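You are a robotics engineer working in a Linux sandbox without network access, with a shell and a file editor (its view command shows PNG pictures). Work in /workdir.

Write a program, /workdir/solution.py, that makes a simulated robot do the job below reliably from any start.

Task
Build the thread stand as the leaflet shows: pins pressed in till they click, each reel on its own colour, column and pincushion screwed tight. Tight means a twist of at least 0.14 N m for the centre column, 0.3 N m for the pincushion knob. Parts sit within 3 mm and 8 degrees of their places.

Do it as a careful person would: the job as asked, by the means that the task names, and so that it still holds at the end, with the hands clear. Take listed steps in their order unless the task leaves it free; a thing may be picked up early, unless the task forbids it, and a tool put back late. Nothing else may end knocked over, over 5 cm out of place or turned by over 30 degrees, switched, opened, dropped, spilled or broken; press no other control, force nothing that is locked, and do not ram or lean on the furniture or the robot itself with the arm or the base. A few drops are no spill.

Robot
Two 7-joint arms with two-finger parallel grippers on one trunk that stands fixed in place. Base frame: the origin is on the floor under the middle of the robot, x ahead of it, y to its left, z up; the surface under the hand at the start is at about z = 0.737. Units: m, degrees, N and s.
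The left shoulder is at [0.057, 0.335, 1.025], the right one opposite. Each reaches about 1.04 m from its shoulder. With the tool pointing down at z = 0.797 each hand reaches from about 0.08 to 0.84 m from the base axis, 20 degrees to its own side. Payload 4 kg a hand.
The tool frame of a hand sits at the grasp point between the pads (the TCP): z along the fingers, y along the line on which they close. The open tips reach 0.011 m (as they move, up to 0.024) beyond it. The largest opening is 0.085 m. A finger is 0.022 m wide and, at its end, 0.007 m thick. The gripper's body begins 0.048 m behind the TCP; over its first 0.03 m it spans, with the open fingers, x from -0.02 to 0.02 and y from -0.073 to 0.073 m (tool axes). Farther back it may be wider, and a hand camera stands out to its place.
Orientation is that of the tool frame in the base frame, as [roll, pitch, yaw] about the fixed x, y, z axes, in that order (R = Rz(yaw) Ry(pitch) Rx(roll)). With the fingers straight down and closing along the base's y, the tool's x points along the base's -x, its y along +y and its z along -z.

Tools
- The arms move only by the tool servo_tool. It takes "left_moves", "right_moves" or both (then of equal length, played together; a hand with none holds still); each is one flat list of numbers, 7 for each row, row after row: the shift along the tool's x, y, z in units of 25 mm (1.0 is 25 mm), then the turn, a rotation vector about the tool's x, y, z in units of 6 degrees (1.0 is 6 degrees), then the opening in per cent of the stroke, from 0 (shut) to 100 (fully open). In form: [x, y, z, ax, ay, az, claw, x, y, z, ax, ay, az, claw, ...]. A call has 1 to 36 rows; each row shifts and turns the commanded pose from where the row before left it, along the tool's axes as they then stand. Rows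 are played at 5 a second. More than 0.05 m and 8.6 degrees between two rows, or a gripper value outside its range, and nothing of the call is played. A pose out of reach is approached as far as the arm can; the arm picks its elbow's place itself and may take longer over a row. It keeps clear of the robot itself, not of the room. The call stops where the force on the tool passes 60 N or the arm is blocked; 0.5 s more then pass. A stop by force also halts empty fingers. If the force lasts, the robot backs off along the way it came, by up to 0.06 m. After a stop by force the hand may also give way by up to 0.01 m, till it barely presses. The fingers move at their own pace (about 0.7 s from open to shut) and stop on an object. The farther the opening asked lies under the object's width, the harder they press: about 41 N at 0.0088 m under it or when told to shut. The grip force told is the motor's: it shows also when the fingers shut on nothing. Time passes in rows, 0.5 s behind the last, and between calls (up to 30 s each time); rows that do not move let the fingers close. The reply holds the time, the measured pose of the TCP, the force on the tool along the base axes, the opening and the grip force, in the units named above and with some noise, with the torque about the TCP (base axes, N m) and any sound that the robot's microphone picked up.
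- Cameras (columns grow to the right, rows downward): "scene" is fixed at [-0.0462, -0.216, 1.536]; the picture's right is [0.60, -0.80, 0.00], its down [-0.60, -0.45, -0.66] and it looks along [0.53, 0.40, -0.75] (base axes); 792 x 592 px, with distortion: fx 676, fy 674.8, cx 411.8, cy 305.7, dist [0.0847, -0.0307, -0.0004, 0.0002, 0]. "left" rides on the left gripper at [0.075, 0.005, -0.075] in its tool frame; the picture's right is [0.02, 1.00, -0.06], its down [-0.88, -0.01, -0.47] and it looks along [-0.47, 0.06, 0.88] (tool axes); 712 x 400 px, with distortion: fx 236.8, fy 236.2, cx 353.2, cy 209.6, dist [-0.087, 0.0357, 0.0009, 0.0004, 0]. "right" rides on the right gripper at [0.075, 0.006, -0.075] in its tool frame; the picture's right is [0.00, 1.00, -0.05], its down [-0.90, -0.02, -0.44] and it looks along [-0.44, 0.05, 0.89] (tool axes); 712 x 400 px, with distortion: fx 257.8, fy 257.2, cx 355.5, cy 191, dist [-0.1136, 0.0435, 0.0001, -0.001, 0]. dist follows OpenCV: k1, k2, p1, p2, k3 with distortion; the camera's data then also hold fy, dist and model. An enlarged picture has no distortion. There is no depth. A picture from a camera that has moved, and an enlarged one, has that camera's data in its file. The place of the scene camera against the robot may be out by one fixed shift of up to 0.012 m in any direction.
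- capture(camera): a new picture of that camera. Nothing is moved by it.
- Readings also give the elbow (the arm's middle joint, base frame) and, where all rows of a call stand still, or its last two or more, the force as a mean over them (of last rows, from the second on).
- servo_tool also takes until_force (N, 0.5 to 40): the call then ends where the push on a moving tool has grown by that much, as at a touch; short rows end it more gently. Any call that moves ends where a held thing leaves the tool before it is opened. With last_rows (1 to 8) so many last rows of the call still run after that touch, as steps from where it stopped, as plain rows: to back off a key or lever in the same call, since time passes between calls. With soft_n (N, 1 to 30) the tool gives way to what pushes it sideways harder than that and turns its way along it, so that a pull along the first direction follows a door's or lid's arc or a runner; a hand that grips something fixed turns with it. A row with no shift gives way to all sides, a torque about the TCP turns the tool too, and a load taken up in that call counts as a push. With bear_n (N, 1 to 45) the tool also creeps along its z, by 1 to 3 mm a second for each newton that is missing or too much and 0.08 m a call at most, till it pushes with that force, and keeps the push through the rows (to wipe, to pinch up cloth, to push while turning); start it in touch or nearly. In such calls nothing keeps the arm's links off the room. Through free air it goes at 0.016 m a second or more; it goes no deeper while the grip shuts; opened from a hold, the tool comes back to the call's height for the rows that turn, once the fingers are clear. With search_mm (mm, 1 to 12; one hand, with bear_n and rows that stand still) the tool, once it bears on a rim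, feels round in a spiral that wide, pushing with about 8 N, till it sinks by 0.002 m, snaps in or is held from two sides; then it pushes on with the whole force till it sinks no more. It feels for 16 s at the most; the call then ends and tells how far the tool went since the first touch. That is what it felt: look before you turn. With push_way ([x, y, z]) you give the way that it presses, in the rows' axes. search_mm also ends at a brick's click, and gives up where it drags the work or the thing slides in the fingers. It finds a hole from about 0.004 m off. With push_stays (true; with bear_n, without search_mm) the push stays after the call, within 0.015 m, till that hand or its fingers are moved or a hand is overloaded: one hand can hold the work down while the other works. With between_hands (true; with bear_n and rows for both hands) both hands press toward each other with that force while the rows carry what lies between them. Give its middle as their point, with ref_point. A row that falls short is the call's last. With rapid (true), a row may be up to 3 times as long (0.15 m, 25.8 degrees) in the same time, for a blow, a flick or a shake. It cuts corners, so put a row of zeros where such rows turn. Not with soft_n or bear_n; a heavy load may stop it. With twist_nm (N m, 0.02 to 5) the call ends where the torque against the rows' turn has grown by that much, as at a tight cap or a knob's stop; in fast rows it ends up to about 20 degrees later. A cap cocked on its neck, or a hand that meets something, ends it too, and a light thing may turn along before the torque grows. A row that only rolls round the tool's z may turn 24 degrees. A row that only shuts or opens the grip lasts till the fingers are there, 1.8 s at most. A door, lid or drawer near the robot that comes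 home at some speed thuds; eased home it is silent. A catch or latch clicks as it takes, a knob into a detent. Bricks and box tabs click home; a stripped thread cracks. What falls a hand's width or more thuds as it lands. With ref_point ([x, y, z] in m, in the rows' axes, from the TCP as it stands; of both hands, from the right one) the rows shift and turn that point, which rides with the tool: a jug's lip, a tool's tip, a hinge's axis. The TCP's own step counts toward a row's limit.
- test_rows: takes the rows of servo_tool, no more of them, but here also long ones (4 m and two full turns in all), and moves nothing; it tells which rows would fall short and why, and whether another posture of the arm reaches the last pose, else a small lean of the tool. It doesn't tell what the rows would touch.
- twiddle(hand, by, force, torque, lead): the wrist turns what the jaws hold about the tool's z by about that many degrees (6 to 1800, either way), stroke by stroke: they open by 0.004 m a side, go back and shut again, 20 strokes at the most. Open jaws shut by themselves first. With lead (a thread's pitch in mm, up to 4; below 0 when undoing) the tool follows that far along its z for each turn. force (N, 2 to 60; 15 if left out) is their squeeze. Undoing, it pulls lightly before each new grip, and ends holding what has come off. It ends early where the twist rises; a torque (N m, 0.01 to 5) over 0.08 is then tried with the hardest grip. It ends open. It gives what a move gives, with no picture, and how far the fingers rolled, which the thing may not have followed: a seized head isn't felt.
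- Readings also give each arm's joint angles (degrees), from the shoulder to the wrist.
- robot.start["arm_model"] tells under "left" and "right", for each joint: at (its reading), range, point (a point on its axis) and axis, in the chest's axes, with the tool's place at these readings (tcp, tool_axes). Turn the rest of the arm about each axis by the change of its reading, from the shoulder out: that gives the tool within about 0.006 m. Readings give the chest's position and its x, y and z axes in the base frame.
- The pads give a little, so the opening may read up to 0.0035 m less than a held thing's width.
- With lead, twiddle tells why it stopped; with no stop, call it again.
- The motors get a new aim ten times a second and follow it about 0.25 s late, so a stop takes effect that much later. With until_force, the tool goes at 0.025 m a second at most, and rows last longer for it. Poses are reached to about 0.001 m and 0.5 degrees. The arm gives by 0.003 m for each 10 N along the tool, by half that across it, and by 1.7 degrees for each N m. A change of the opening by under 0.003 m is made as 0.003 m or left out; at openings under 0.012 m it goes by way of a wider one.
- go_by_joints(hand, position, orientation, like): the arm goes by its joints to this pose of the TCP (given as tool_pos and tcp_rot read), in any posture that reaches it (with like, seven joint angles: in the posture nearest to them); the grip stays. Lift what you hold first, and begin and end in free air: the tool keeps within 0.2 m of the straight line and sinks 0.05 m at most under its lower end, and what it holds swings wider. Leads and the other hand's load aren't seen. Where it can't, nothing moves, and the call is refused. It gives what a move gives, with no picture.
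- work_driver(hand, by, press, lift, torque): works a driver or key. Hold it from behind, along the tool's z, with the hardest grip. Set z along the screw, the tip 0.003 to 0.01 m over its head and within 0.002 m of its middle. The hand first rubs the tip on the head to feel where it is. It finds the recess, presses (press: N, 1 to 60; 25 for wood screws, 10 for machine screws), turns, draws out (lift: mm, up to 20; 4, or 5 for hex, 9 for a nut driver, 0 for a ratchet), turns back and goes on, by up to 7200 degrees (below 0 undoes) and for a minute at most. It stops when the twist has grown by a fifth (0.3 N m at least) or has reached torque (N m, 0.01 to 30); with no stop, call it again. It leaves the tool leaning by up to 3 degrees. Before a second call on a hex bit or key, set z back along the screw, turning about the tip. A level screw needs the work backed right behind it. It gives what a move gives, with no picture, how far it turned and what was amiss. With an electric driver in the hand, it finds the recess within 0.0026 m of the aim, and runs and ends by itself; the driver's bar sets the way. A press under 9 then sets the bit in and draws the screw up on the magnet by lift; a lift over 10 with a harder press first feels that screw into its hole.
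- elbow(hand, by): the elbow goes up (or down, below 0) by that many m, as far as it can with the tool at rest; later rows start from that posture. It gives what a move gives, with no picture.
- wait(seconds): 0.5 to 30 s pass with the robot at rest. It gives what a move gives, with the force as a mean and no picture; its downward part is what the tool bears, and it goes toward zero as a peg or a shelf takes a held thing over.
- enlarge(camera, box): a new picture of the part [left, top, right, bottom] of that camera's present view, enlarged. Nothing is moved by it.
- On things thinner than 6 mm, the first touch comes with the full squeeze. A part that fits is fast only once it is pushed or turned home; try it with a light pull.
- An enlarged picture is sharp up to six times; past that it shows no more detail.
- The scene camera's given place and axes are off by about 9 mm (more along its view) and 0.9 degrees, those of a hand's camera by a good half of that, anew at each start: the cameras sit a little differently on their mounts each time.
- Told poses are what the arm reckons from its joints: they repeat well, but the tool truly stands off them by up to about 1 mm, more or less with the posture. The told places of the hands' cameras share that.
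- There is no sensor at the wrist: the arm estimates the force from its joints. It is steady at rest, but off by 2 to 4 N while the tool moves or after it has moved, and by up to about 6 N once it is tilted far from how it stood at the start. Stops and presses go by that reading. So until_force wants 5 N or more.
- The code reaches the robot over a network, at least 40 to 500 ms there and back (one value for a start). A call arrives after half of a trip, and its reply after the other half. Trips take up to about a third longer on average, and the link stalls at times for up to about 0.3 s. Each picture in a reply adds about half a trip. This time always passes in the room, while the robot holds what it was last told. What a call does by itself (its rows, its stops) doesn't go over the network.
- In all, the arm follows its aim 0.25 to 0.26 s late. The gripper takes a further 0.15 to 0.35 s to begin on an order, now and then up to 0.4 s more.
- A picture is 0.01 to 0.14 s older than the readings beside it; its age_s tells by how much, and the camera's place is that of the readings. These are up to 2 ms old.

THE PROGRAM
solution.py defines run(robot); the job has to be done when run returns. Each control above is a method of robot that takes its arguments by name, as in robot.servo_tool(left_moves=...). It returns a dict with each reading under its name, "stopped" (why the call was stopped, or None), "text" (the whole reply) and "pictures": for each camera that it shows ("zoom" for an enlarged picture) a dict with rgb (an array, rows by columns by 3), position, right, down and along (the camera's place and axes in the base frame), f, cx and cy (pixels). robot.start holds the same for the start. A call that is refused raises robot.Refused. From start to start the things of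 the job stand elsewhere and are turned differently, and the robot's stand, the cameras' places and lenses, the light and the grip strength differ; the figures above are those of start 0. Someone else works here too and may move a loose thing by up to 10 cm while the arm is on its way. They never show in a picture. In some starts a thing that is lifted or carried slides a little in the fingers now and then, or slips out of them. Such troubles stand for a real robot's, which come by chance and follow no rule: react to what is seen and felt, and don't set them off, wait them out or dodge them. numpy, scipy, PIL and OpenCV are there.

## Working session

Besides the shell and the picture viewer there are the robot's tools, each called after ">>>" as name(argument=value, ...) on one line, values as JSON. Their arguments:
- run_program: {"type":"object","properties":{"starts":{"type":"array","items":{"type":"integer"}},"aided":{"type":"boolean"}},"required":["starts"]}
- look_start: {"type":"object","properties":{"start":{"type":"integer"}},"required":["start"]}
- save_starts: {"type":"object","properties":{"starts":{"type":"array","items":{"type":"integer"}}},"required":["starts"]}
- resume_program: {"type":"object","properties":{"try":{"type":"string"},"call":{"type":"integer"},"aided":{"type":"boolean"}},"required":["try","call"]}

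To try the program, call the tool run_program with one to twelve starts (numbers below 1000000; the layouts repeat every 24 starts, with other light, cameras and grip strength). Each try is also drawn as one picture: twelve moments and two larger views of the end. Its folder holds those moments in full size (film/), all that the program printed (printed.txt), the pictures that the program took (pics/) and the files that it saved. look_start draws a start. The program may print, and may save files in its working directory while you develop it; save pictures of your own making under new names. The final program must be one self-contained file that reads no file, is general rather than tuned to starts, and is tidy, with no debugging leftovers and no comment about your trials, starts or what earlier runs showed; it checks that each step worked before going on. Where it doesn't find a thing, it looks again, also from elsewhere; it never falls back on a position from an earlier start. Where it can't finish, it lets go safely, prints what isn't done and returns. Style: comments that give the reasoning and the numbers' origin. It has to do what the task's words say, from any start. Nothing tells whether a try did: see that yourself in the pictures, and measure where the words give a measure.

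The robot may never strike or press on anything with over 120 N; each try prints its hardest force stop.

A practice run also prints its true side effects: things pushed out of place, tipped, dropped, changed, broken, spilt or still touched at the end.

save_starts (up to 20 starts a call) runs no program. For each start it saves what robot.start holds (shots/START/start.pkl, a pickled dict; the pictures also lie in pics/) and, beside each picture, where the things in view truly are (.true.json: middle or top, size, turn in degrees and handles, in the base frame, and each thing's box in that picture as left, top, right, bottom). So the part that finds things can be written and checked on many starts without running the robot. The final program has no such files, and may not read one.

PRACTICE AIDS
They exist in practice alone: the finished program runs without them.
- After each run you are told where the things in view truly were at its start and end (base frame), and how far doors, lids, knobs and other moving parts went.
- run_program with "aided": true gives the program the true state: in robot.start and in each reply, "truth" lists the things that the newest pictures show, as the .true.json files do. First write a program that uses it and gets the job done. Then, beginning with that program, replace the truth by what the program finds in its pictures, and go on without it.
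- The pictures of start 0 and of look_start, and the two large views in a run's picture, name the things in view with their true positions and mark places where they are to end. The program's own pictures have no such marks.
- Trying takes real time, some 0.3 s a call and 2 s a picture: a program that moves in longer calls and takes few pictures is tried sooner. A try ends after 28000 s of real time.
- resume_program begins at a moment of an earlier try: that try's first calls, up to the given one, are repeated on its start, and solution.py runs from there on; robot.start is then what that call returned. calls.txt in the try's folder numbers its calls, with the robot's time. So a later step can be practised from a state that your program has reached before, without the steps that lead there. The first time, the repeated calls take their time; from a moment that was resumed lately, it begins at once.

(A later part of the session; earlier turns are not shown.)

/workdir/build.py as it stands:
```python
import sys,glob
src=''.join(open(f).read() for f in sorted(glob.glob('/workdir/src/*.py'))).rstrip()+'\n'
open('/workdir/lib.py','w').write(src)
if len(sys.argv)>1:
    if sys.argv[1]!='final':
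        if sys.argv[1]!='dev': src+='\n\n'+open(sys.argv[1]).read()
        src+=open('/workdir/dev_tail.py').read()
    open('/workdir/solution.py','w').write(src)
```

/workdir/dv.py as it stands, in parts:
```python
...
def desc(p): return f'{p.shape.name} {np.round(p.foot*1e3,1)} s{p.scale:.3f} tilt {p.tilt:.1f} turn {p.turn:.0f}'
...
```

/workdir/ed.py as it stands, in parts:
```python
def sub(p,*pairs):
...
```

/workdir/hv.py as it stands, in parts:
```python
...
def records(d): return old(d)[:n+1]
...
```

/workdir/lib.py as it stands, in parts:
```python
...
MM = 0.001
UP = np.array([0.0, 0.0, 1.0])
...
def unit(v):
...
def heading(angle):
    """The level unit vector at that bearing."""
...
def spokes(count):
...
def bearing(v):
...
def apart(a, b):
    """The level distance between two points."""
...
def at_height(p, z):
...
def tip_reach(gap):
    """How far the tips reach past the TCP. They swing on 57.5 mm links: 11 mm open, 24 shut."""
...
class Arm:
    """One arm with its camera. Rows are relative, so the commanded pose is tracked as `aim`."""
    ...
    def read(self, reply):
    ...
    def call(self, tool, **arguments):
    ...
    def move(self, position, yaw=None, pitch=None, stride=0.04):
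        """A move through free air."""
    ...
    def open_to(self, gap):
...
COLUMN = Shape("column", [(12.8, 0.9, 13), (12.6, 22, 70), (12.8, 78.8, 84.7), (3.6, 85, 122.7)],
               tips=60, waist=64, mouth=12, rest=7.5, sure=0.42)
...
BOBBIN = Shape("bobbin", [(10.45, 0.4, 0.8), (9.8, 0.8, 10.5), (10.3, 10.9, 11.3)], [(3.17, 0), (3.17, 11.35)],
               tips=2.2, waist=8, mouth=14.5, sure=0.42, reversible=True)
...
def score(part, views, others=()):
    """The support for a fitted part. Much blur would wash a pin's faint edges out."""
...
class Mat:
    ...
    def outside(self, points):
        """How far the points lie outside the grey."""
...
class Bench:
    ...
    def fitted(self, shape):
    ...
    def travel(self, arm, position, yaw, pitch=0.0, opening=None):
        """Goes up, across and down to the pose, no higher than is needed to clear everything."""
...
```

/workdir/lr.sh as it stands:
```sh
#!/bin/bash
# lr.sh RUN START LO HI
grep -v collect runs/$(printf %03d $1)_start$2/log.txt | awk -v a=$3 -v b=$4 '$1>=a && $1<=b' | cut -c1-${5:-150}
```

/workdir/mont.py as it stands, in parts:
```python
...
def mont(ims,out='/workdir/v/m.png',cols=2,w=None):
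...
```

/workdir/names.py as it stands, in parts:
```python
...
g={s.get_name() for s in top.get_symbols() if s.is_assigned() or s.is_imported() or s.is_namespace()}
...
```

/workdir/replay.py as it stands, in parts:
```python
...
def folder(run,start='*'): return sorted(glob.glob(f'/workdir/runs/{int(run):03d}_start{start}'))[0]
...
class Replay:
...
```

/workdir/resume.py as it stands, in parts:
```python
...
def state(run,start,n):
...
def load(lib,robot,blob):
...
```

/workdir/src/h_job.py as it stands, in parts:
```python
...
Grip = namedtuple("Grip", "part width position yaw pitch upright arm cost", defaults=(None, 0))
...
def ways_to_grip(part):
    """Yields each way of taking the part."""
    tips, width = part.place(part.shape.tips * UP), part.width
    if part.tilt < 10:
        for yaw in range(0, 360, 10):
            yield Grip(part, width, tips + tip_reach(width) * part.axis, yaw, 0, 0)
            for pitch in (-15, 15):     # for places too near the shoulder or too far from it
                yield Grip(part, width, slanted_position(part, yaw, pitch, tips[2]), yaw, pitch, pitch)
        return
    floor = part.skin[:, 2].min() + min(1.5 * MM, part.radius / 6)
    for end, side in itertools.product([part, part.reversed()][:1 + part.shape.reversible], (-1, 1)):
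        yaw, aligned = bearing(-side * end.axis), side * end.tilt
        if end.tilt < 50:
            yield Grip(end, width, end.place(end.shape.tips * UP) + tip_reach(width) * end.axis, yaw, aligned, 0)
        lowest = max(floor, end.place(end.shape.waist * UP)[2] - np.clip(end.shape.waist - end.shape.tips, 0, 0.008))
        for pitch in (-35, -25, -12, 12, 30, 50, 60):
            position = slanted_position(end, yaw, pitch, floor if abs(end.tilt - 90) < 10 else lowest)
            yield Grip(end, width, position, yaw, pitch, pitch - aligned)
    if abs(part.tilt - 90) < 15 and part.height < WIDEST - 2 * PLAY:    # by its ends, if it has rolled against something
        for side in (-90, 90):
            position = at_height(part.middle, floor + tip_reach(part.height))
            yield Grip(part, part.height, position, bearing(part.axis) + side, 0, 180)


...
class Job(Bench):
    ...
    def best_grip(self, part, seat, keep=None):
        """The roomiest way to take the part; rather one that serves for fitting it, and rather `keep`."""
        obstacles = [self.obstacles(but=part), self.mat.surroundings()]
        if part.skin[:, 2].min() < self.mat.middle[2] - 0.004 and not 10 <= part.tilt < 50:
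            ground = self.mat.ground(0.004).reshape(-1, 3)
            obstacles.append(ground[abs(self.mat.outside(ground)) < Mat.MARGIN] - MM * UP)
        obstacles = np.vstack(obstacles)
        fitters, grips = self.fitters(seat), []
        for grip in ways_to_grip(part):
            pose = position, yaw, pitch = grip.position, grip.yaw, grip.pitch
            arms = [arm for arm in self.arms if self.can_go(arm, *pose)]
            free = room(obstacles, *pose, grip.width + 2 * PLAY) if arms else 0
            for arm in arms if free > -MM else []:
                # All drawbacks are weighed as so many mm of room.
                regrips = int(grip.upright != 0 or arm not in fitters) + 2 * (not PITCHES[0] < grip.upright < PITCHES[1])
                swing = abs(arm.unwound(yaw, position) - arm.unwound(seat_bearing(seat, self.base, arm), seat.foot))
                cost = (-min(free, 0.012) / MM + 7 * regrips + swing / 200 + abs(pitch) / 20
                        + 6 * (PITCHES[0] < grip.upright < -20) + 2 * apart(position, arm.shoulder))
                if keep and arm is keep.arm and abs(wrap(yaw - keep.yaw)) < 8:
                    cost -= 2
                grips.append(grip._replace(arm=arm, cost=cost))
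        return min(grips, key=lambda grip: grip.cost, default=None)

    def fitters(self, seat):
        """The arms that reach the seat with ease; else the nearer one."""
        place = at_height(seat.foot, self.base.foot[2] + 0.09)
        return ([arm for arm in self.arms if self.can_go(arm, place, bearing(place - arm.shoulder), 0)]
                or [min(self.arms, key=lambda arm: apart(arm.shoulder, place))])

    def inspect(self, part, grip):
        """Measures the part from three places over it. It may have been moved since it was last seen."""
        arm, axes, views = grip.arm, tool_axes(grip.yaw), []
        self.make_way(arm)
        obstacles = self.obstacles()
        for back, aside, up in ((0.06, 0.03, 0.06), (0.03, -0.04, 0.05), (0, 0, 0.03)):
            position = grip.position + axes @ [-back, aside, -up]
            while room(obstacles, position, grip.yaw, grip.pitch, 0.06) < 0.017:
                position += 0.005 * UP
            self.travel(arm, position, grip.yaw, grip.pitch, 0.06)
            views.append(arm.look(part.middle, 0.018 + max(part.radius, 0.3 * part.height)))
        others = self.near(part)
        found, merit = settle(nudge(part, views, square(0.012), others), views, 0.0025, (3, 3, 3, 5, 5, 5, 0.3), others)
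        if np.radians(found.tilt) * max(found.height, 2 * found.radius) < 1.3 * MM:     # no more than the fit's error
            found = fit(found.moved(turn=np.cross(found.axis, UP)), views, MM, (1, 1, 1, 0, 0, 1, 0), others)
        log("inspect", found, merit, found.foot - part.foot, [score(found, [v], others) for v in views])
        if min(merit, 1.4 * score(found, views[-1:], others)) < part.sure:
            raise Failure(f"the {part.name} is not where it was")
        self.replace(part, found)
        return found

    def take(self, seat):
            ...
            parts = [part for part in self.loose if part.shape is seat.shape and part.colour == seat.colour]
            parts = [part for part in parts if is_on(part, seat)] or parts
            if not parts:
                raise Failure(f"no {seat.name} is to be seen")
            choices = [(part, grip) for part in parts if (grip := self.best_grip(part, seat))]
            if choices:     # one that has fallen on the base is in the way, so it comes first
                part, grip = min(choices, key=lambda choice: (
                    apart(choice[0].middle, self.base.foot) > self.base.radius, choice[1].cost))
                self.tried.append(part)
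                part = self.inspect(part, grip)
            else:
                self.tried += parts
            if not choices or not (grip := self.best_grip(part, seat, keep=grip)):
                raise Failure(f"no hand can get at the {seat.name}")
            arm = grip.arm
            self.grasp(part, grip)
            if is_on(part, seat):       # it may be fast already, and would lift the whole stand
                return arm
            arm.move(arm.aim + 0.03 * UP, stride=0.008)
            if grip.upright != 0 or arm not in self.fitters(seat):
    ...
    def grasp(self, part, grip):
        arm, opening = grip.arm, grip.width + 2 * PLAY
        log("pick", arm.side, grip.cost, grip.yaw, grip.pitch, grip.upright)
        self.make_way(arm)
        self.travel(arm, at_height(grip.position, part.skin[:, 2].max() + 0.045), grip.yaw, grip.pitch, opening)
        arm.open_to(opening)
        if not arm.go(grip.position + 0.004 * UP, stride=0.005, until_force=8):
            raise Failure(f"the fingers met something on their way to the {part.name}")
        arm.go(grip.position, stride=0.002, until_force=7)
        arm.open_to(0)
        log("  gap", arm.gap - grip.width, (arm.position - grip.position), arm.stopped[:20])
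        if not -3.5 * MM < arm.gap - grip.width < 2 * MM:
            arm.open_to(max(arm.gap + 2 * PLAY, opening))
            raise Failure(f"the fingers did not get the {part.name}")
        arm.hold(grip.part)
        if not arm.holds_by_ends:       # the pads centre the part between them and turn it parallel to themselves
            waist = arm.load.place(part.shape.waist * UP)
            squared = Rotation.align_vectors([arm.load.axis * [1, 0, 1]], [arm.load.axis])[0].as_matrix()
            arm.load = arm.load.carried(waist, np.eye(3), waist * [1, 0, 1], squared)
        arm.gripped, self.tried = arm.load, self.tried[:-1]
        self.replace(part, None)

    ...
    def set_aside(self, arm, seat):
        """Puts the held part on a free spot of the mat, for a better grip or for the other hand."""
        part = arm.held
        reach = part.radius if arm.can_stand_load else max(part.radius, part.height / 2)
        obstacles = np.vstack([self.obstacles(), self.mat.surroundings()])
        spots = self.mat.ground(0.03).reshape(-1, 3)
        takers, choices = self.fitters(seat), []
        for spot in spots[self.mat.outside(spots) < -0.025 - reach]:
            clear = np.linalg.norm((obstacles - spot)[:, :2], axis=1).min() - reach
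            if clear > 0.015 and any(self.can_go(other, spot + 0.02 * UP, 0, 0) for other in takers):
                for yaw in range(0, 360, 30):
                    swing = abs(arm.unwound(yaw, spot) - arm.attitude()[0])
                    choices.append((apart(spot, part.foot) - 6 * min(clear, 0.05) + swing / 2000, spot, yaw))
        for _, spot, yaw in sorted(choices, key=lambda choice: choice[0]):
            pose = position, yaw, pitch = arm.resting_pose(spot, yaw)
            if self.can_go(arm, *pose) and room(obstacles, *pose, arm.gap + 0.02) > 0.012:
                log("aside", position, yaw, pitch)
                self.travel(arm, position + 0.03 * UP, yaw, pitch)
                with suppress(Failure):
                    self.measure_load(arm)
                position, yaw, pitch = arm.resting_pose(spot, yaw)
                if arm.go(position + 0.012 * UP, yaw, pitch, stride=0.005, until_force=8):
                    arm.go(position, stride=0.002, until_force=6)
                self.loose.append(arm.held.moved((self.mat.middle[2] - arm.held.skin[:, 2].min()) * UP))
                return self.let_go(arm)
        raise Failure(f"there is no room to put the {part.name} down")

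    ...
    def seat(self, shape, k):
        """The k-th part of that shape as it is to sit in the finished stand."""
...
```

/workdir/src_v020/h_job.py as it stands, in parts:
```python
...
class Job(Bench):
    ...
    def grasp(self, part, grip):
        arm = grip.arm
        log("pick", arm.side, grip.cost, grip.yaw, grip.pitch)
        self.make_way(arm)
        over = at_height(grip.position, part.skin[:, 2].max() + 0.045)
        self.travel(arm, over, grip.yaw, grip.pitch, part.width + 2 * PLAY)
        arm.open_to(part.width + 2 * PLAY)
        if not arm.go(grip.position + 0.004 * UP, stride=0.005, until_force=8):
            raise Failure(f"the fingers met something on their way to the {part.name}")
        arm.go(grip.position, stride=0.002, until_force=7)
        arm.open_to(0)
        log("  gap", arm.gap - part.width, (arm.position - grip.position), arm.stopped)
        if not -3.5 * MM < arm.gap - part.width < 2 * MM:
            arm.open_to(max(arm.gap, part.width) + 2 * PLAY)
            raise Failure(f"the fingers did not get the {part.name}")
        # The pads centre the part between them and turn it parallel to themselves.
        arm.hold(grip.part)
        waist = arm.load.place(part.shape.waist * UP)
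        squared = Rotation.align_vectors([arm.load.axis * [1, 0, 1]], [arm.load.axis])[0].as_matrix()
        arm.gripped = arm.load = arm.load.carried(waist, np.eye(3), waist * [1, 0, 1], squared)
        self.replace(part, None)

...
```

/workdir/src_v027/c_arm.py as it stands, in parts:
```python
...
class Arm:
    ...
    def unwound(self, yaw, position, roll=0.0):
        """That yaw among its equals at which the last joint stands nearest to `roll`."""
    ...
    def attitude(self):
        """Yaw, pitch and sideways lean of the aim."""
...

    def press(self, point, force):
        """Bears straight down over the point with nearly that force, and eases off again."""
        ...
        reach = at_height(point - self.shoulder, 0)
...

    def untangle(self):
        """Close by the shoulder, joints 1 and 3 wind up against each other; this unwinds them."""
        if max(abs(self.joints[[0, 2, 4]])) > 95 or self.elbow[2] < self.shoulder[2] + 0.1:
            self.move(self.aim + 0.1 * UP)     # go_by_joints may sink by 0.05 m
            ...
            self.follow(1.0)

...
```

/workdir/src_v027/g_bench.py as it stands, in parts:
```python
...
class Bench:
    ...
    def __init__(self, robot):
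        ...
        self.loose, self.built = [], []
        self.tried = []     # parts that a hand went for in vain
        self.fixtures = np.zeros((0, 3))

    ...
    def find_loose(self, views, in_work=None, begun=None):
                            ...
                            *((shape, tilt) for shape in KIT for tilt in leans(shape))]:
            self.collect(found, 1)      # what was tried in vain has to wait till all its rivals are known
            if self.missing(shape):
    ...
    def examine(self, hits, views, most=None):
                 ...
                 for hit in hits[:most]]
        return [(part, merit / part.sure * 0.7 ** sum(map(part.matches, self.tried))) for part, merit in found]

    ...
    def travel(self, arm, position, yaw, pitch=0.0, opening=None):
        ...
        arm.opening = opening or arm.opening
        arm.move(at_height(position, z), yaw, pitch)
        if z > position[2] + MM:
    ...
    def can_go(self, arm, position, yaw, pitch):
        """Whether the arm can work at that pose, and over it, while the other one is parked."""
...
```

```bash
cd /workdir; python3 chk.py 28 | cut -c1-420; ./lr.sh 28 6 60 135 130; grep "twiddle\|tighten\| base base" runs/028_start10/log.txt | cut -c1-150; for s in 0 4; do grep "square\|sight" runs/028_start$s/log.txt | tail -19 | awk '{printf "%s ", ($2=="square"? "|":$(NF-1))}'; echo; done
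```

```text
start0 {'snap': 6} T0.55; 215 pin3: the pin slipped out of the fingers; T0.68
start10 {'snap': 6} T0.43; 386 ree3: stopped in row 21 (left hand): the arm was blocked (upper arm on somet; 394 ree3: stopped in row 4 (left hand): the arm was blocked (upper arm on someth; 401 ree3: stopped in row 4 (left hand): the arm was blocked (upper arm on someth; T0.44
start12 {'snap': 6} T0.56; 131 pin0: the pin slipped out of the fingers; 247 touch (1.6 5.2 -5.7) 10.6; 356 touch (-0.1 -0.4 -0.6) 6.37; 711 square 2.62; 739 square 2.56; T0.63
start14 {'snap': 6} T0.61; T0.7
start4 {'snap': 6} T0.22; 660 bob4: no hand can get at the bobbin; 729 bob4: no hand can get at the bobbin; 737 bob4: stopped in row 19 (left hand): the arm was blocked (upper arm on somet; 797 bob4: no hand can get at the bobbin; 864 bob4: the bobbin is not where it was; 935 bob4: the bobbin is not where it was; T0.5
start6 {} 206 col0: the column could not be gripped well; 407 col0: the column could not be gripped well; 611 col0: the column could not be gripped well; 811 col0: the column could not be gripped well; 1009 col0: the column could not be gripped well; 1209 col0: the column could not be gripped well; 1412 col0: the column could not be gripped well; 1612 col0: the column could not be gripped well; 1814 col0: the column 
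start7 {'snap': 6} T0.37; T0.62
start9 {'snap': 6} T0.49; 588 square 3.87; 639 square 3.95; 690 square 4.19; T0.77
62 base base (594.1 84.3 754.4) s0.938 tilt0.0 146 0.756 [0.734 22.1 41.7 114 223 276]
62 STEP column 0
73 inspect column (611.2 -117.0 753.9) s0.941 tilt0.0 0.611 (0.1 0.4 -0.3) [0.635 0.591 0.609]
73 pick right -5.8 40 0 0
79   gap -9.67e-05 (0.1 0.4 0.8) 
80 aside (597.4 -78.4 836.2) 30 3.67e-07
84   load (-0.2 -0.2 -0.0) [0.605 0.608] (-0.0 -0.2 -0.5) -0.205
98 inspect column (597.3 -78.4 753.8) s0.941 tilt0.0 0.644 (0.2 -0.2 -0.6) [0.681 0.6 0.652]
98 pick right -5.8 40 0 0
104   gap -8.01e-05 (0.2 0.3 0.3) 
105 aside (597.4 -78.4 835.6) 30 0.2
107   load (-0.3 -0.2 -0.0) [0.637 0.641] (0.0 -0.2 -0.8) -0.179
121 inspect column (597.2 -78.6 753.5) s0.941 tilt0.0 0.633 (0.1 0.0 -0.9) [0.656 0.584 0.651]
121 pick right -5.8 40 0 0
127   gap 0.000202 (-0.3 0.4 0.4) 
128 aside (597.1 -78.6 835.8) 30 0.2
131   load (0.2 0.6 0.0) [0.6 0.598] (0.0 0.6 0.2) 0.014
62 base base (400.1 -8.2 755.7) s0.968 tilt0.0 -25.4 0.792 [2.69 22.7 41.7 113 226 276]
93   twiddle (-0.6 -0.4 -1.3) 2 204  
95   twiddle (0.3 -0.2 -3.6) 3.34 259 the twist at the wrist rose to the torque asked for 
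102   tighten [0.02 0.04 0.15 0.51] 0.43 (-0.3 -0.4 -3.9) 
110 base base (399.5 -7.9 755.7) s0.968 tilt0.0 -39.8 0.813 [3.09 19.8 41.5 117 227 278]
462 base base (399.6 -8.1 755.7) s0.968 tilt0.0 -39.8 0.678 [2.33 19.8 40.3 112 228 278]
772   twiddle (-0.7 -0.2 -1.3) 2 1.35e+03  
774   twiddle (-0.7 -0.6 -3.7) 4 1.41e+03  
776   twiddle (-0.8 -0.5 -6.8) 6 1.48e+03  
778   twiddle (-0.5 0.6 -7.6) 6.78 1.52e+03 the twist at the wrist rose to the torque asked for 
785   tighten [0.12 0.15 0.5 0.64] 0.44 (0.2 -0.2 -4.7) 
793 base base (399.1 -7.2 755.7) s0.968 tilt0.0 -49.3 0.73 [2.91 19 38.6 116 224 275]
0.0212 | -0.387 -1.02 | -0.561 -0.512 | -1.17 -0.815 | -0.571 -0.654 | -1.08 -1.76 | -1.65 -1.64 
| -1.99 -2.02 | -1.94 | -1.82 | -1.85 | -1.9 | -1.8 | -1.91 -2.05 | -2.1 -2.66 
```

```bash
cd /workdir && cat > jt.py <<'EOF'
"""python3 jt.py RUN START LO HI side"""
import sys; from replay import *
run,st,lo,hi=map(int,sys.argv[1:5]); s=sys.argv[5]; R=records(folder(run,st))
for i in range(lo,hi+1):
    n,k,r=R[i]
    if isinstance(r,dict) and (s+'_moves' in k or k.get('hand')==s):
        print(i,n[:5],len(k.get(s+'_moves',[]))//7,np.round(np.array(r[s+'_tool_pos'])*1e3).astype(int),np.round(r[s+'_tcp_rot']).astype(int),'J',np.round(r[s+'_joint angles']).astype(int),'E',np.round(np.array(r[s+'_elbow'])*1e3).astype(int),'F',np.round(r[s+'_wrist_force']).astype(int),(r['stopped'] or '')[:150])
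EOF
python3 jt.py 28 10 370 412 left; ./lr.sh 28 10 360 490 | grep "pick\|aside\|inspect"; python3 jt.py 28 4 722 742 left; ./lr.sh 28 4 660 1040 | grep "pick\|aside\|inspect"; grep "collect bobbin" runs/028_start4/log.txt | tail -7
```

```text
370 servo 11 [364 256 803] [-180    0   80] J [   1   28  -16  130   17   25 -111] E [ 256  332 1397] F [-1  0  3] 
371 servo 5 [364 256 799] [-180    0   80] J [   1   28  -15  130   18   24 -111] E [ 260  331 1395] F [-1  0  3] 
372 servo 2 [364 256 798] [-180    0   80] J [   2   29  -15  130   18   24 -111] E [ 260  330 1395] F [-1  0  4] 
373 servo 6 [364 256 828] [-180    0   80] J [  -2   24  -20  128   16   30 -110] E [ 231  343 1409] F [ 0  0 -1] 
375 servo 5 [363 256 901] [180   0  80] J [  -7   14  -24  122    8   44 -102] E [ 160  348 1433] F [-1  0 -1] 
376 servo 8 [408  41 900] [180   0  80] J [  23   31  -25   98   15   55 -133] E [ 258  253 1388] F [-1  1  1] 
379 servo 6 [411  53 884] [-180    0   80] J [  22   32  -24   99   16   52 -132] E [ 264  254 1385] F [-1 -2  2] 
380 servo 4 [410  53 878] [180   0  80] J [  22   32  -24  100   16   51 -133] E [ 266  253 1384] F [-1  1  1] 
381 servo 3 [410  52 874] [180   0  80] J [  22   32  -24  101   16   50 -133] E [ 267  251 1382] F [-2  1  1] 
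382 servo 28 [410  52 823] [180   0  80] J [  24   37  -20  104   18   42 -135] E [ 291  231 1363] F [1 0 3] 
383 servo 2 [410  52 823] [180   0  80] J [  24   37  -20  104   18   42 -135] E [ 291  231 1363] F [1 0 3] 
384 servo 6 [410  52 873] [180   0  80] J [  22   32  -24  101   16   50 -133] E [ 268  251 1382] F [-2 -1 -2] 
386 servo 30 [364 301 874] [-180    0  -76] J [-45  35 -72 125  44  52  22] E [ 218  503 1374] F [ 0 -1  0] stopped in row 21 (left hand): the arm was blocked (upper arm on something outside); the commanded pose is now the measured one
387 servo 2 [364 301 874] [-180    0  -76] J [-45  35 -72 125  44  52  22] E [ 218  503 1374] F [ 0 -1  0] 
388 servo 7 [364 301 914] [-180    0  -76] J [-51  31 -79 121  37  58  28] E [ 186  502 1388] F [-1 -1  0] 
393 servo 5 [363 300 970] [-180    0  -76] J [-58  28 -88 115  31  67  33] E [ 152  500 1399] F [-1  0  0] 
394 servo 11 [365 305 976] [-179    0  -87] J [-60  28 -89 115  31  67  45] E [ 143  500 1401] F [-1  1  0] stopped in row 4 (left hand): the arm was blocked (upper arm on something outside); the commanded pose is now the measured one
395 servo 2 [366 305 976] [-179    0  -87] J [-60  28 -89 115  31  67  45] E [ 144  500 1401] F [-1  1  0] 
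396 servo 7 [ 366  306 1016] [180   0 -87] J [-63  26 -93 109  28  75  48] E [ 132  498 1404] F [-1  0 -2] 
401 servo 10 [ 367  312 1021] [-179    1  -98] J [-65  26 -95 109  28  75  60] E [ 123  497 1406] F [-2  0  0] stopped in row 4 (left hand): the arm was blocked (upper arm on something outside); the commanded pose is now the measured one
402 servo 2 [ 367  312 1021] [-179    1  -98] J [-65  26 -95 109  28  75  60] E [ 124  498 1406] F [-2  0  0] 
403 servo 7 [ 367  312 1061] [180   1 -98] J [-67  25 -98 102  26  83  63] E [ 116  492 1409] F [-1  0 -2] 
408 servo 5 [ 367  312 1161] [180   1 -98] J [ -67   22 -102   85   23  100   67] E [ 106  474 1418] F [-1  0  0] 
409 go_by 0 [ 367  312 1161] [180   1 -99] J [ -9   0 -13  86   1  95  95] E [  55  335 1446] F [-1 -1  1] 
410 servo 8 [ 375  355 1161] [-180  -10 -146] J [-16   7  -8  79  -4 103 153] E [ 108  349 1442] F [-1 -2  1] 
411 servo 10 [375 355 972] [-180  -10 -146] J [-16  13  -9 108  -3  68 155] E [ 148  361 1435] F [0 1 2] 
366 inspect yellow reel (363.8 256.2 754.9) s0.987 tilt0.0 0.82 (0.4 0.1 -1.0) [0.802 0.841 0.807]
366 pick left -13.4 80 0 0
473 inspect green reel (303.6 366.3 755.0) s0.986 tilt0.0 0.812 (0.7 -1.1 -1.2) [0.793 0.854 0.78]
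473 pick left -13.2 210 0 0
722 servo 11 [ 173 -159  836] [180 -15   0] J [  73   41  -21   95   37   52 -114] E [ 146   71 1345] F [-1  1  1] 
724 servo 4 [202 -89 836] [180 -15   0] J [  67   34  -21  108   40   44 -114] E [ 158  115 1373] F [0 0 0] 
725 servo 3 [203 -89 826] [-180  -15    0] J [  68   36  -20  108   40   44 -115] E [ 159  107 1367] F [0 1 0] 
727 servo 4 [ 232 -129  826] [-180  -15    0] J [  65   40  -20   99   39   48 -109] E [ 177   89 1349] F [-1  1  2] 
728 servo 3 [ 231 -129  806] [-180  -15    0] J [  66   42  -19  100   40   45 -111] E [ 177   77 1340] F [ 0 -1  3] 
730 servo 2 [ 232 -129  806] [-180  -15    0] J [  66   42  -19  100   40   45 -111] E [ 177   77 1340] F [ 0 -1  3] 
731 servo 7 [ 232 -129  847] [-180  -15    0] J [  65   38  -21   98   37   50 -107] E [ 173  101 1359] F [0 1 1] 
736 servo 8 [ 232 -129  972] [180 -15   0] J [ 62  28 -26  89  30  67 -97] E [ 159  160 1397] F [ 1 -1  0] 
737 servo 19 [398 441 977] [ 180   -9 -133] J [ -67   60 -103  100   49   98   94] E [ 187  668 1242] F [1 0 0] stopped in row 19 (left hand): the arm was blocked (upper arm on something outside); the commanded pose is now the measured one
738 servo 2 [398 440 977] [ 180   -9 -133] J [ -67   60 -103  100   49   97   94] E [ 187  667 1242] F [1 0 0] 
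739 servo 6 [ 398  442 1016] [-180   -9 -133] J [ -68   57 -106   95   46  102   96] E [ 181  659 1259] F [0 0 0] 
660 inspect bobbin (238.1 -128.9 747.3) s0.968 tilt0.0 0.787 (0.9 -0.1 -0.6) [0.933 0.721 0.696]
729 inspect bobbin (237.9 -128.9 746.9) s0.967 tilt0.0 0.786 (0.8 -0.1 -1.1) [0.932 0.72 0.704]
864 inspect bobbin (530.6 -132.8 753.6) s0.968 tilt12.1 0.205 (-0.4 -1.2 0.7) [0.228 0.237 0.15]
935 inspect bobbin (530.1 -133.1 753.5) s0.970 tilt12.4 0.212 (1.0 -0.1 0.7) [0.19 0.27 0.177]
1003 inspect bobbin (238.1 -128.9 748.7) s0.965 tilt0.0 0.659 (3.6 2.2 -0.7) [0.815 0.69 0.529]
1003 pick left 9.14 0 15 15
1012 aside (311.1 -86.1 786.4) 0 15
1031 inspect bobbin (315.9 -87.1 757.1) s0.965 tilt0.0 0.717 (-0.3 -0.3 0.4) [0.808 0.761 0.587]
1031 pick right -13.3 120 0 0
62 collect bobbin (318.8 -51.8 756.8) s0.969 tilt2.2 1.67
62 collect bobbin (237.2 -128.8 748.0) s0.969 tilt2.4 1.43
718 collect bobbin (237.1 -128.9 747.9) s0.968 tilt2.9 1.01
797 collect bobbin (231.9 -131.7 756.1) s0.969 tilt89.0 1.07
855 collect bobbin (531.0 -131.7 752.9) s0.969 tilt7.9 1.26
926 collect bobbin (529.1 -133.1 752.9) s0.969 tilt11.6 1.09
993 collect bobbin (234.5 -131.1 749.4) s0.969 tilt19.9 1.54
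```

```bash
cd /workdir && cat > sw.py <<'EOF'
from replay import *
import lib,sys
from lib import *
D=[]
for d in sorted(sum((glob.glob(f'runs/{int(r):03d}_*') for r in sys.argv[1:]),[])):
    R=Replay(d); arms=[Arm(R,s) for s in('left','right')]; out=d[5:]
    for a in arms:
        def st():
            w=a.position-a.hand*a.axes[:,2]-a.shoulder
            return (a.elbow-a.shoulder)@unit(np.cross(UP,w)),a.joints[6],a.position,a.elbow[1]*a.outward,np.hypot(*w[:2])
        p=st(); mx=0
        for n,k,r in R.R[1:]:
            if isinstance(r,dict) and 'left_elbow' in r:
                a.read(r); q=st(); mx=max(mx,q[3])
                if a.side+'_moves' in k: D.append((p[0],q[0],q[1]-p[1],np.linalg.norm(q[2]-p[2]),q[3],min(p[4],q[4])))
                p=q
        out+=' %.2f'%mx
    print(out,sum(r[0]=='go_by_joints' for r in R.R),sum(r[0]=='elbow' for r in R.R),end=' | ')
D=np.array(D); print(a.shoulder,a.upper,a.fore,a.hand)
for lo,hi in((0,.01),(.01,.02),(.02,.04),(.04,.07),(.07,.1),(.1,.5)):
    print('%.2f'%lo,end=' ')
    for r0,r1 in((0,20),(20,70),(70,140),(140,400)):
        m=(abs(D[:,0])>=lo)&(abs(D[:,0])<hi)&(abs(D[:,2])>=r0)&(abs(D[:,2])<r1); x=abs(D[m,1]-D[m,0])*1e3
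        print('| n%d med %.0f max %.0f'%(m.sum(),np.median(x),x.max()) if m.any() else '| -',end=' ')
    print()
EOF
python3 sw.py 27 28; grep -l '"elbow"\|\.elbow(' e*.py
```

```text
027_start1 0.52 0.66 0 0 | 027_start15 0.60 0.43 3 0 | 027_start2 0.55 0.35 0 0 | 027_start22 0.59 0.42 2 0 | 028_start0 0.71 0.39 2 0 | 028_start10 0.50 0.74 2 0 | 028_start12 0.40 0.55 0 0 | 028_start14 0.45 0.57 0 0 | 028_start4 0.67 0.57 2 0 | 028_start6 0.54 0.43 0 0 | 028_start7 0.39 0.58 0 0 | 028_start9 0.47 0.64 0 0 | [ 0.0592 -0.3354  1.0247] 0.42081337906487715 0.31435893497720085 0.3095010339239596
0.00 | n727 med 1 max 85 | n75 med 13 max 96 | n53 med 42 max 178 | n10 med 29 max 77 
0.01 | n688 med 1 max 43 | n79 med 11 max 97 | n70 med 46 max 86 | n7 med 51 max 88 
0.02 | n1423 med 1 max 66 | n133 med 12 max 100 | n115 med 49 max 92 | n24 med 51 max 277 
0.04 | n1604 med 1 max 71 | n137 med 19 max 196 | n99 med 52 max 308 | n27 med 68 max 203 
0.07 | n1385 med 1 max 70 | n80 med 16 max 149 | n64 med 59 max 85 | n17 med 48 max 181 
0.10 | n1591 med 1 max 107 | n139 med 29 max 175 | n66 med 76 max 155 | n16 med 129 max 249 
```

```bash
cd /workdir && python3 -c "
from dv import *
mont([cv2.resize(Replay(folder(28,s)).start['pictures']['scene']['rgb'],None,fx=.7,fy=.7) for s in (10,4)],cols=2)"
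```

```text
(no output)
```

View /workdir/v/m.png

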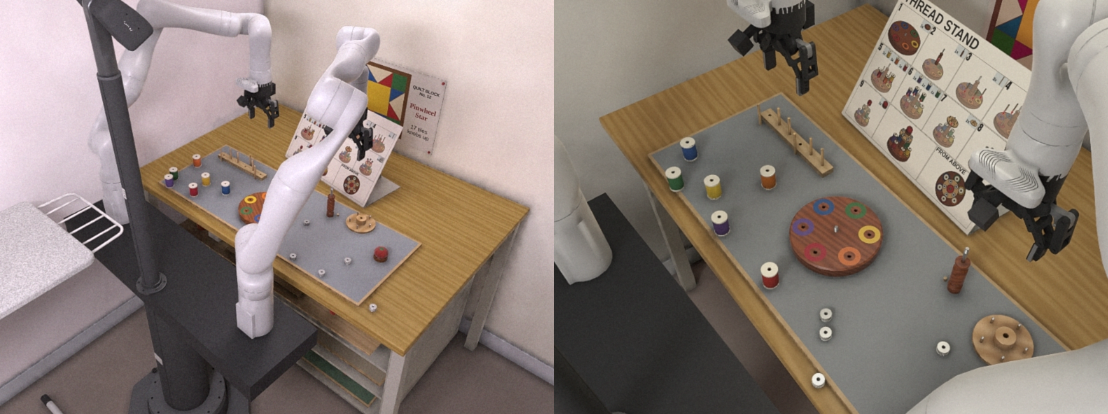

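```bash
cd /workdir && cat > e20.py <<'EOF'
def go(job):
    a=job.arms[0]
    def sw():
        w=a.position-a.hand*a.axes[:,2]-a.shoulder
        return round(1e3*(a.elbow-a.shoulder)@unit(np.cross(UP,w)))
    def el(by):
        p=a.position; s=sw(); t=a.call('wait',seconds=0.5)['time']
        try: r=a.call('elbow',hand=a.side,by=by)
        except Failure as e: print(e); return
        print('elbow',by,s,'->',sw(),np.round((a.position-p)*1e3,1),np.round(a.joints),round(r['time']-t,1),a.stopped,[k for k in r if 'left' not in k and 'right' not in k][5:])
    el(0.2); el(0.05)
    p0=a.aim.copy(); p1=np.array([.36,.36,.9])
    for t,y in((.33,5),(.66,-70),(1,-146)):
        a.move(p0+t*(p1-p0),y); el(0.1)
    a.move(np.array([.28,.33,.9]),-70); el(0.1)
    a.move(np.array([.28,.33,.9]),10); el(0.1)
    col=job.fitted(COLUMN); p=col.foot+(0.06+tip_reach(0.025))*UP
    job.travel(a,p+0.08*UP,-10,0,0.04); a.go(p,stride=0.005,until_force=8); a.open_to(0)
    for y in range(-13,-50,-4): a.go(p,y)
    a.open_to(0.04); a.move(p+0.1*UP)
EOF
python3 resume.py 28 10 385 e20.py
```

```text
replay ended: Diverged('call 386: servo_tool vs None')
```

>>> resume_program(try="028_start10", call=385)

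```text
start 10: the program ran to its end; ended at 760 s after 36 calls; force stops 0; side effects: none; picture: runs/029_start10/film.png
truly, at the start (base frame, m): thread stand base middle [0.4, -0.008, 0.773], turned 65.0 degrees; red cotton reel middle [0.294, 0.239, 0.777], turned 92.0 degrees; orange cotton reel middle [0.417, 0.374, 0.777], turned 47.0 degrees; yellow cotton reel middle [0.364, 0.256, 0.777], turned 59.0 degrees; green cotton reel middle [0.304, 0.366, 0.777], turned 55.0 degrees; blue cotton reel middle [0.38, 0.165, 0.777], turned -75.0 degrees; purple cotton reel middle [0.265, 0.342, 0.777], turned -176.0 degrees; wound bobbin middle [0.456, -0.154, 0.761], turned -54.0 degrees; wound bobbin middle [0.306, -0.234, 0.761], turned 119.0 degrees; wound bobbin middle [0.322, -0.527, 0.752], turned -117.0 degrees; wound bobbin middle [0.41, -0.364, 0.761], turned 55.0 degrees; wound bobbin middle [0.316, -0.342, 0.761], turned -157.0 degrees; bobbin tier middle [0.582, -0.281, 0.769], turned -143.0 degrees; spool pin middle [0.512, 0.153, 0.785], turned 124.0 degrees; spool pin middle [0.532, 0.187, 0.785], turned 89.0 degrees; spool pin middle [0.549, 0.219, 0.785], turned -109.0 degrees
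truly, at the end (base frame, m): thread stand base middle [0.4, -0.008, 0.773], turned 26.0 degrees; red cotton reel middle [0.427, -0.063, 0.8], turned 69.0 degrees; orange cotton reel middle [0.462, -0.012, 0.8], turned 23.0 degrees; yellow cotton reel middle [0.434, 0.043, 0.8], turned 35.0 degrees; green cotton reel middle [0.304, 0.366, 0.777], turned 55.0 degrees; blue cotton reel middle [0.38, 0.166, 0.777], turned -75.0 degrees; purple cotton reel middle [0.265, 0.342, 0.777], turned -176.0 degrees; wound bobbin middle [0.456, -0.154, 0.761], turned -54.0 degrees; wound bobbin middle [0.306, -0.234, 0.761], turned 119.0 degrees; wound bobbin middle [0.322, -0.527, 0.752], turned -117.0 degrees; wound bobbin middle [0.41, -0.364, 0.761], turned 55.0 degrees; wound bobbin middle [0.316, -0.342, 0.761], turned -157.0 degrees; bobbin tier middle [0.582, -0.281, 0.769], turned -143.0 degrees; spool pin middle [0.373, 0.048, 0.797], turned 55.0 degrees; spool pin middle [0.338, -0.004, 0.797], turned 50.0 degrees; spool pin middle [0.365, -0.059, 0.797], turned -151.0 degrees
elbow 0.2 66 -> 42 [0.1 0.  0. ] [  28.   31.  -15.  101.   10.   49. -128.] 1.2  ['pictures']
elbow 0.05 42 -> 42 [0. 0. 0.] [  28.   31.  -15.  101.   10.   49. -128.] 0.9  ['pictures']
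elbow 0.1 83 -> 61 [-0.1 -0.2 -0.2] [  8.  25. -26. 113.  14.  46. -47.] 1.2  ['pictures']
elbow 0.1 94 -> 1 [ 0.  -0.1  0.1] [ 14.  15.   1. 122.  -0.  43.  57.] 2.5  ['pictures']
elbow 0.1 16 -> 16 [ 0.  -0.1  0. ] [-15.  12. -11. 124.   4.  44. 148.] 0.9  ['pictures']
elbow 0.1 1 -> 1 [ 0.1  0.  -0.1] [ -5.   2.  -5. 137.   1.  42.  69.] 0.9  ['pictures']
elbow 0.1 1 -> 1 [0. 0. 0.] [ -2.   2.  -2. 136.  -0.  42.  -9.] 0.9  ['pictures']
real 131 cpu 0
```

```bash
cd /workdir && python3 - <<'EOF'
from ed import *
sub('c_arm.py',('''    def press(self, point, force):''','''    def swing(self, position, yaw, pitch):
        """A long move. As the wrist rolls the elbow drifts aside, toward the wall perhaps, so it is raised often."""
        start, before = self.aim, self.attitude()[:2]
        turn = [self.unwound(yaw, position), pitch] - before
        legs = 1 + int(abs(turn[0]) / 70 + apart(start, position) / 0.6)
        for t in np.arange(1, legs + 1) / legs:
            self.move(start + t * (position - start), *(before + t * turn))
            aside = unit(np.cross(UP, self.position - self.hand * self.axes[:, 2] - self.shoulder))
            if abs((self.elbow - self.shoulder) @ aside) > 0.045:
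                with suppress(Failure):     # it may be as high as the robot's own mast allows
                    self.call("elbow", hand=self.side, by=0.2)

    def press(self, point, force):'''),
("> 95 or self.elbow[2] < self.shoulder[2] + 0.1:","> 95:"))
sub('g_bench.py',("arm.move(at_height(position, z), yaw, pitch)","arm.swing(at_height(position, z), yaw, pitch)"),
("        self.tried = []     # parts that a hand went for in vain\n","        self.doubted = []       # parts that no close look has confirmed\n"),
("self.tried))","self.doubted))"),("# what was tried in vain has to wait","# what is doubted has to wait"))
sub('h_job.py',("arm.gripped, self.tried = arm.load, self.tried[:-1]","arm.gripped = arm.load"),
("                self.tried.append(part)\n",""),("self.tried += parts","self.doubted += parts"),
("        if min(merit, 1.4 * score(","        if merit < 1.4 * part.sure:\n            self.doubted.append(part)\n        if min(merit, 1.4 * score("),
('''            yield Grip(part, width, tips + tip_reach(width) * part.axis, yaw, 0, 0)
''','''            for off in (0, -6, 6):      # mm off the pads' middle, for a part that stands against something
                position = tips + tip_reach(width) * part.axis + off * MM * heading(yaw)
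                yield Grip(part, width, position, yaw, 0, 0, cost=abs(off))
'''),
("cost = (-min(free, 0.012) / MM + 7 * regrips","cost = (grip.cost - min(free, 0.012) / MM + 7 * regrips"),
('''        return ([arm for arm in self.arms if self.can_go(arm, place, bearing(place - arm.shoulder), 0)]
''','''        return ([arm for arm in self.arms if self.at_ease(arm, place, 0)]
'''),
('''    def fitters(self, seat):''','''    def at_ease(self, arm, place, margin):
        """Whether the arm can work straight down at that place and so far round it."""
        return all(self.can_go(arm, place + shift, bearing(place - arm.shoulder), 0) for shift in margin * spokes(4))

    def fitters(self, seat):'''),
("            if clear > 0.015 and any(self.can_go(other, spot + 0.02 * UP, 0, 0) for other in takers):",
"            if clear > 0.015 and any(self.at_ease(other, spot + over, 0.02) for other in takers):"),
("        takers, choices = self.fitters(seat), []\n","        takers, over, choices = self.fitters(seat), (part.shape.tips + tip_reach(0)) * UP, []\n"),
)
EOF
python3 build.py dev; python3 names.py | grep -v "unused local"; cat > a.py <<'EOF'
from dv import *
import resume
R=Replay(folder(28,4)); J=resume.load(lib,R,resume.state(28,4,660))
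p=[p for p in J.loose if p.shape is BOBBIN][0]; print(desc(p),J.mat.outside(p.foot),J.mat.turn)
t=time.time(); g=J.best_grip(p,J.seat(BOBBIN,4)); print(g.arm.side,g[2:6],g.cost,time.time()-t)
EOF
python3 a.py
```

```text
unused globals {'run'}
unused defs {'run', '__init__'}
unused attrs set()
unknown attrs {'append', 'MARGIN', 'reshape', 'STEP', 'THICK', 'sum'}
long lines [789, 1098, 1128]
replay ended: Diverged('call 661: servo_tool vs None')
bobbin [ 238.1 -128.9  747.3] s0.968 tilt 0.0 turn 0 0.016148741639828296 -2.5101864621084924
right (array([ 0.2321, -0.1289,  0.7738]), 180, 0, 0) 4.660086166389232 0.44053125381469727
```

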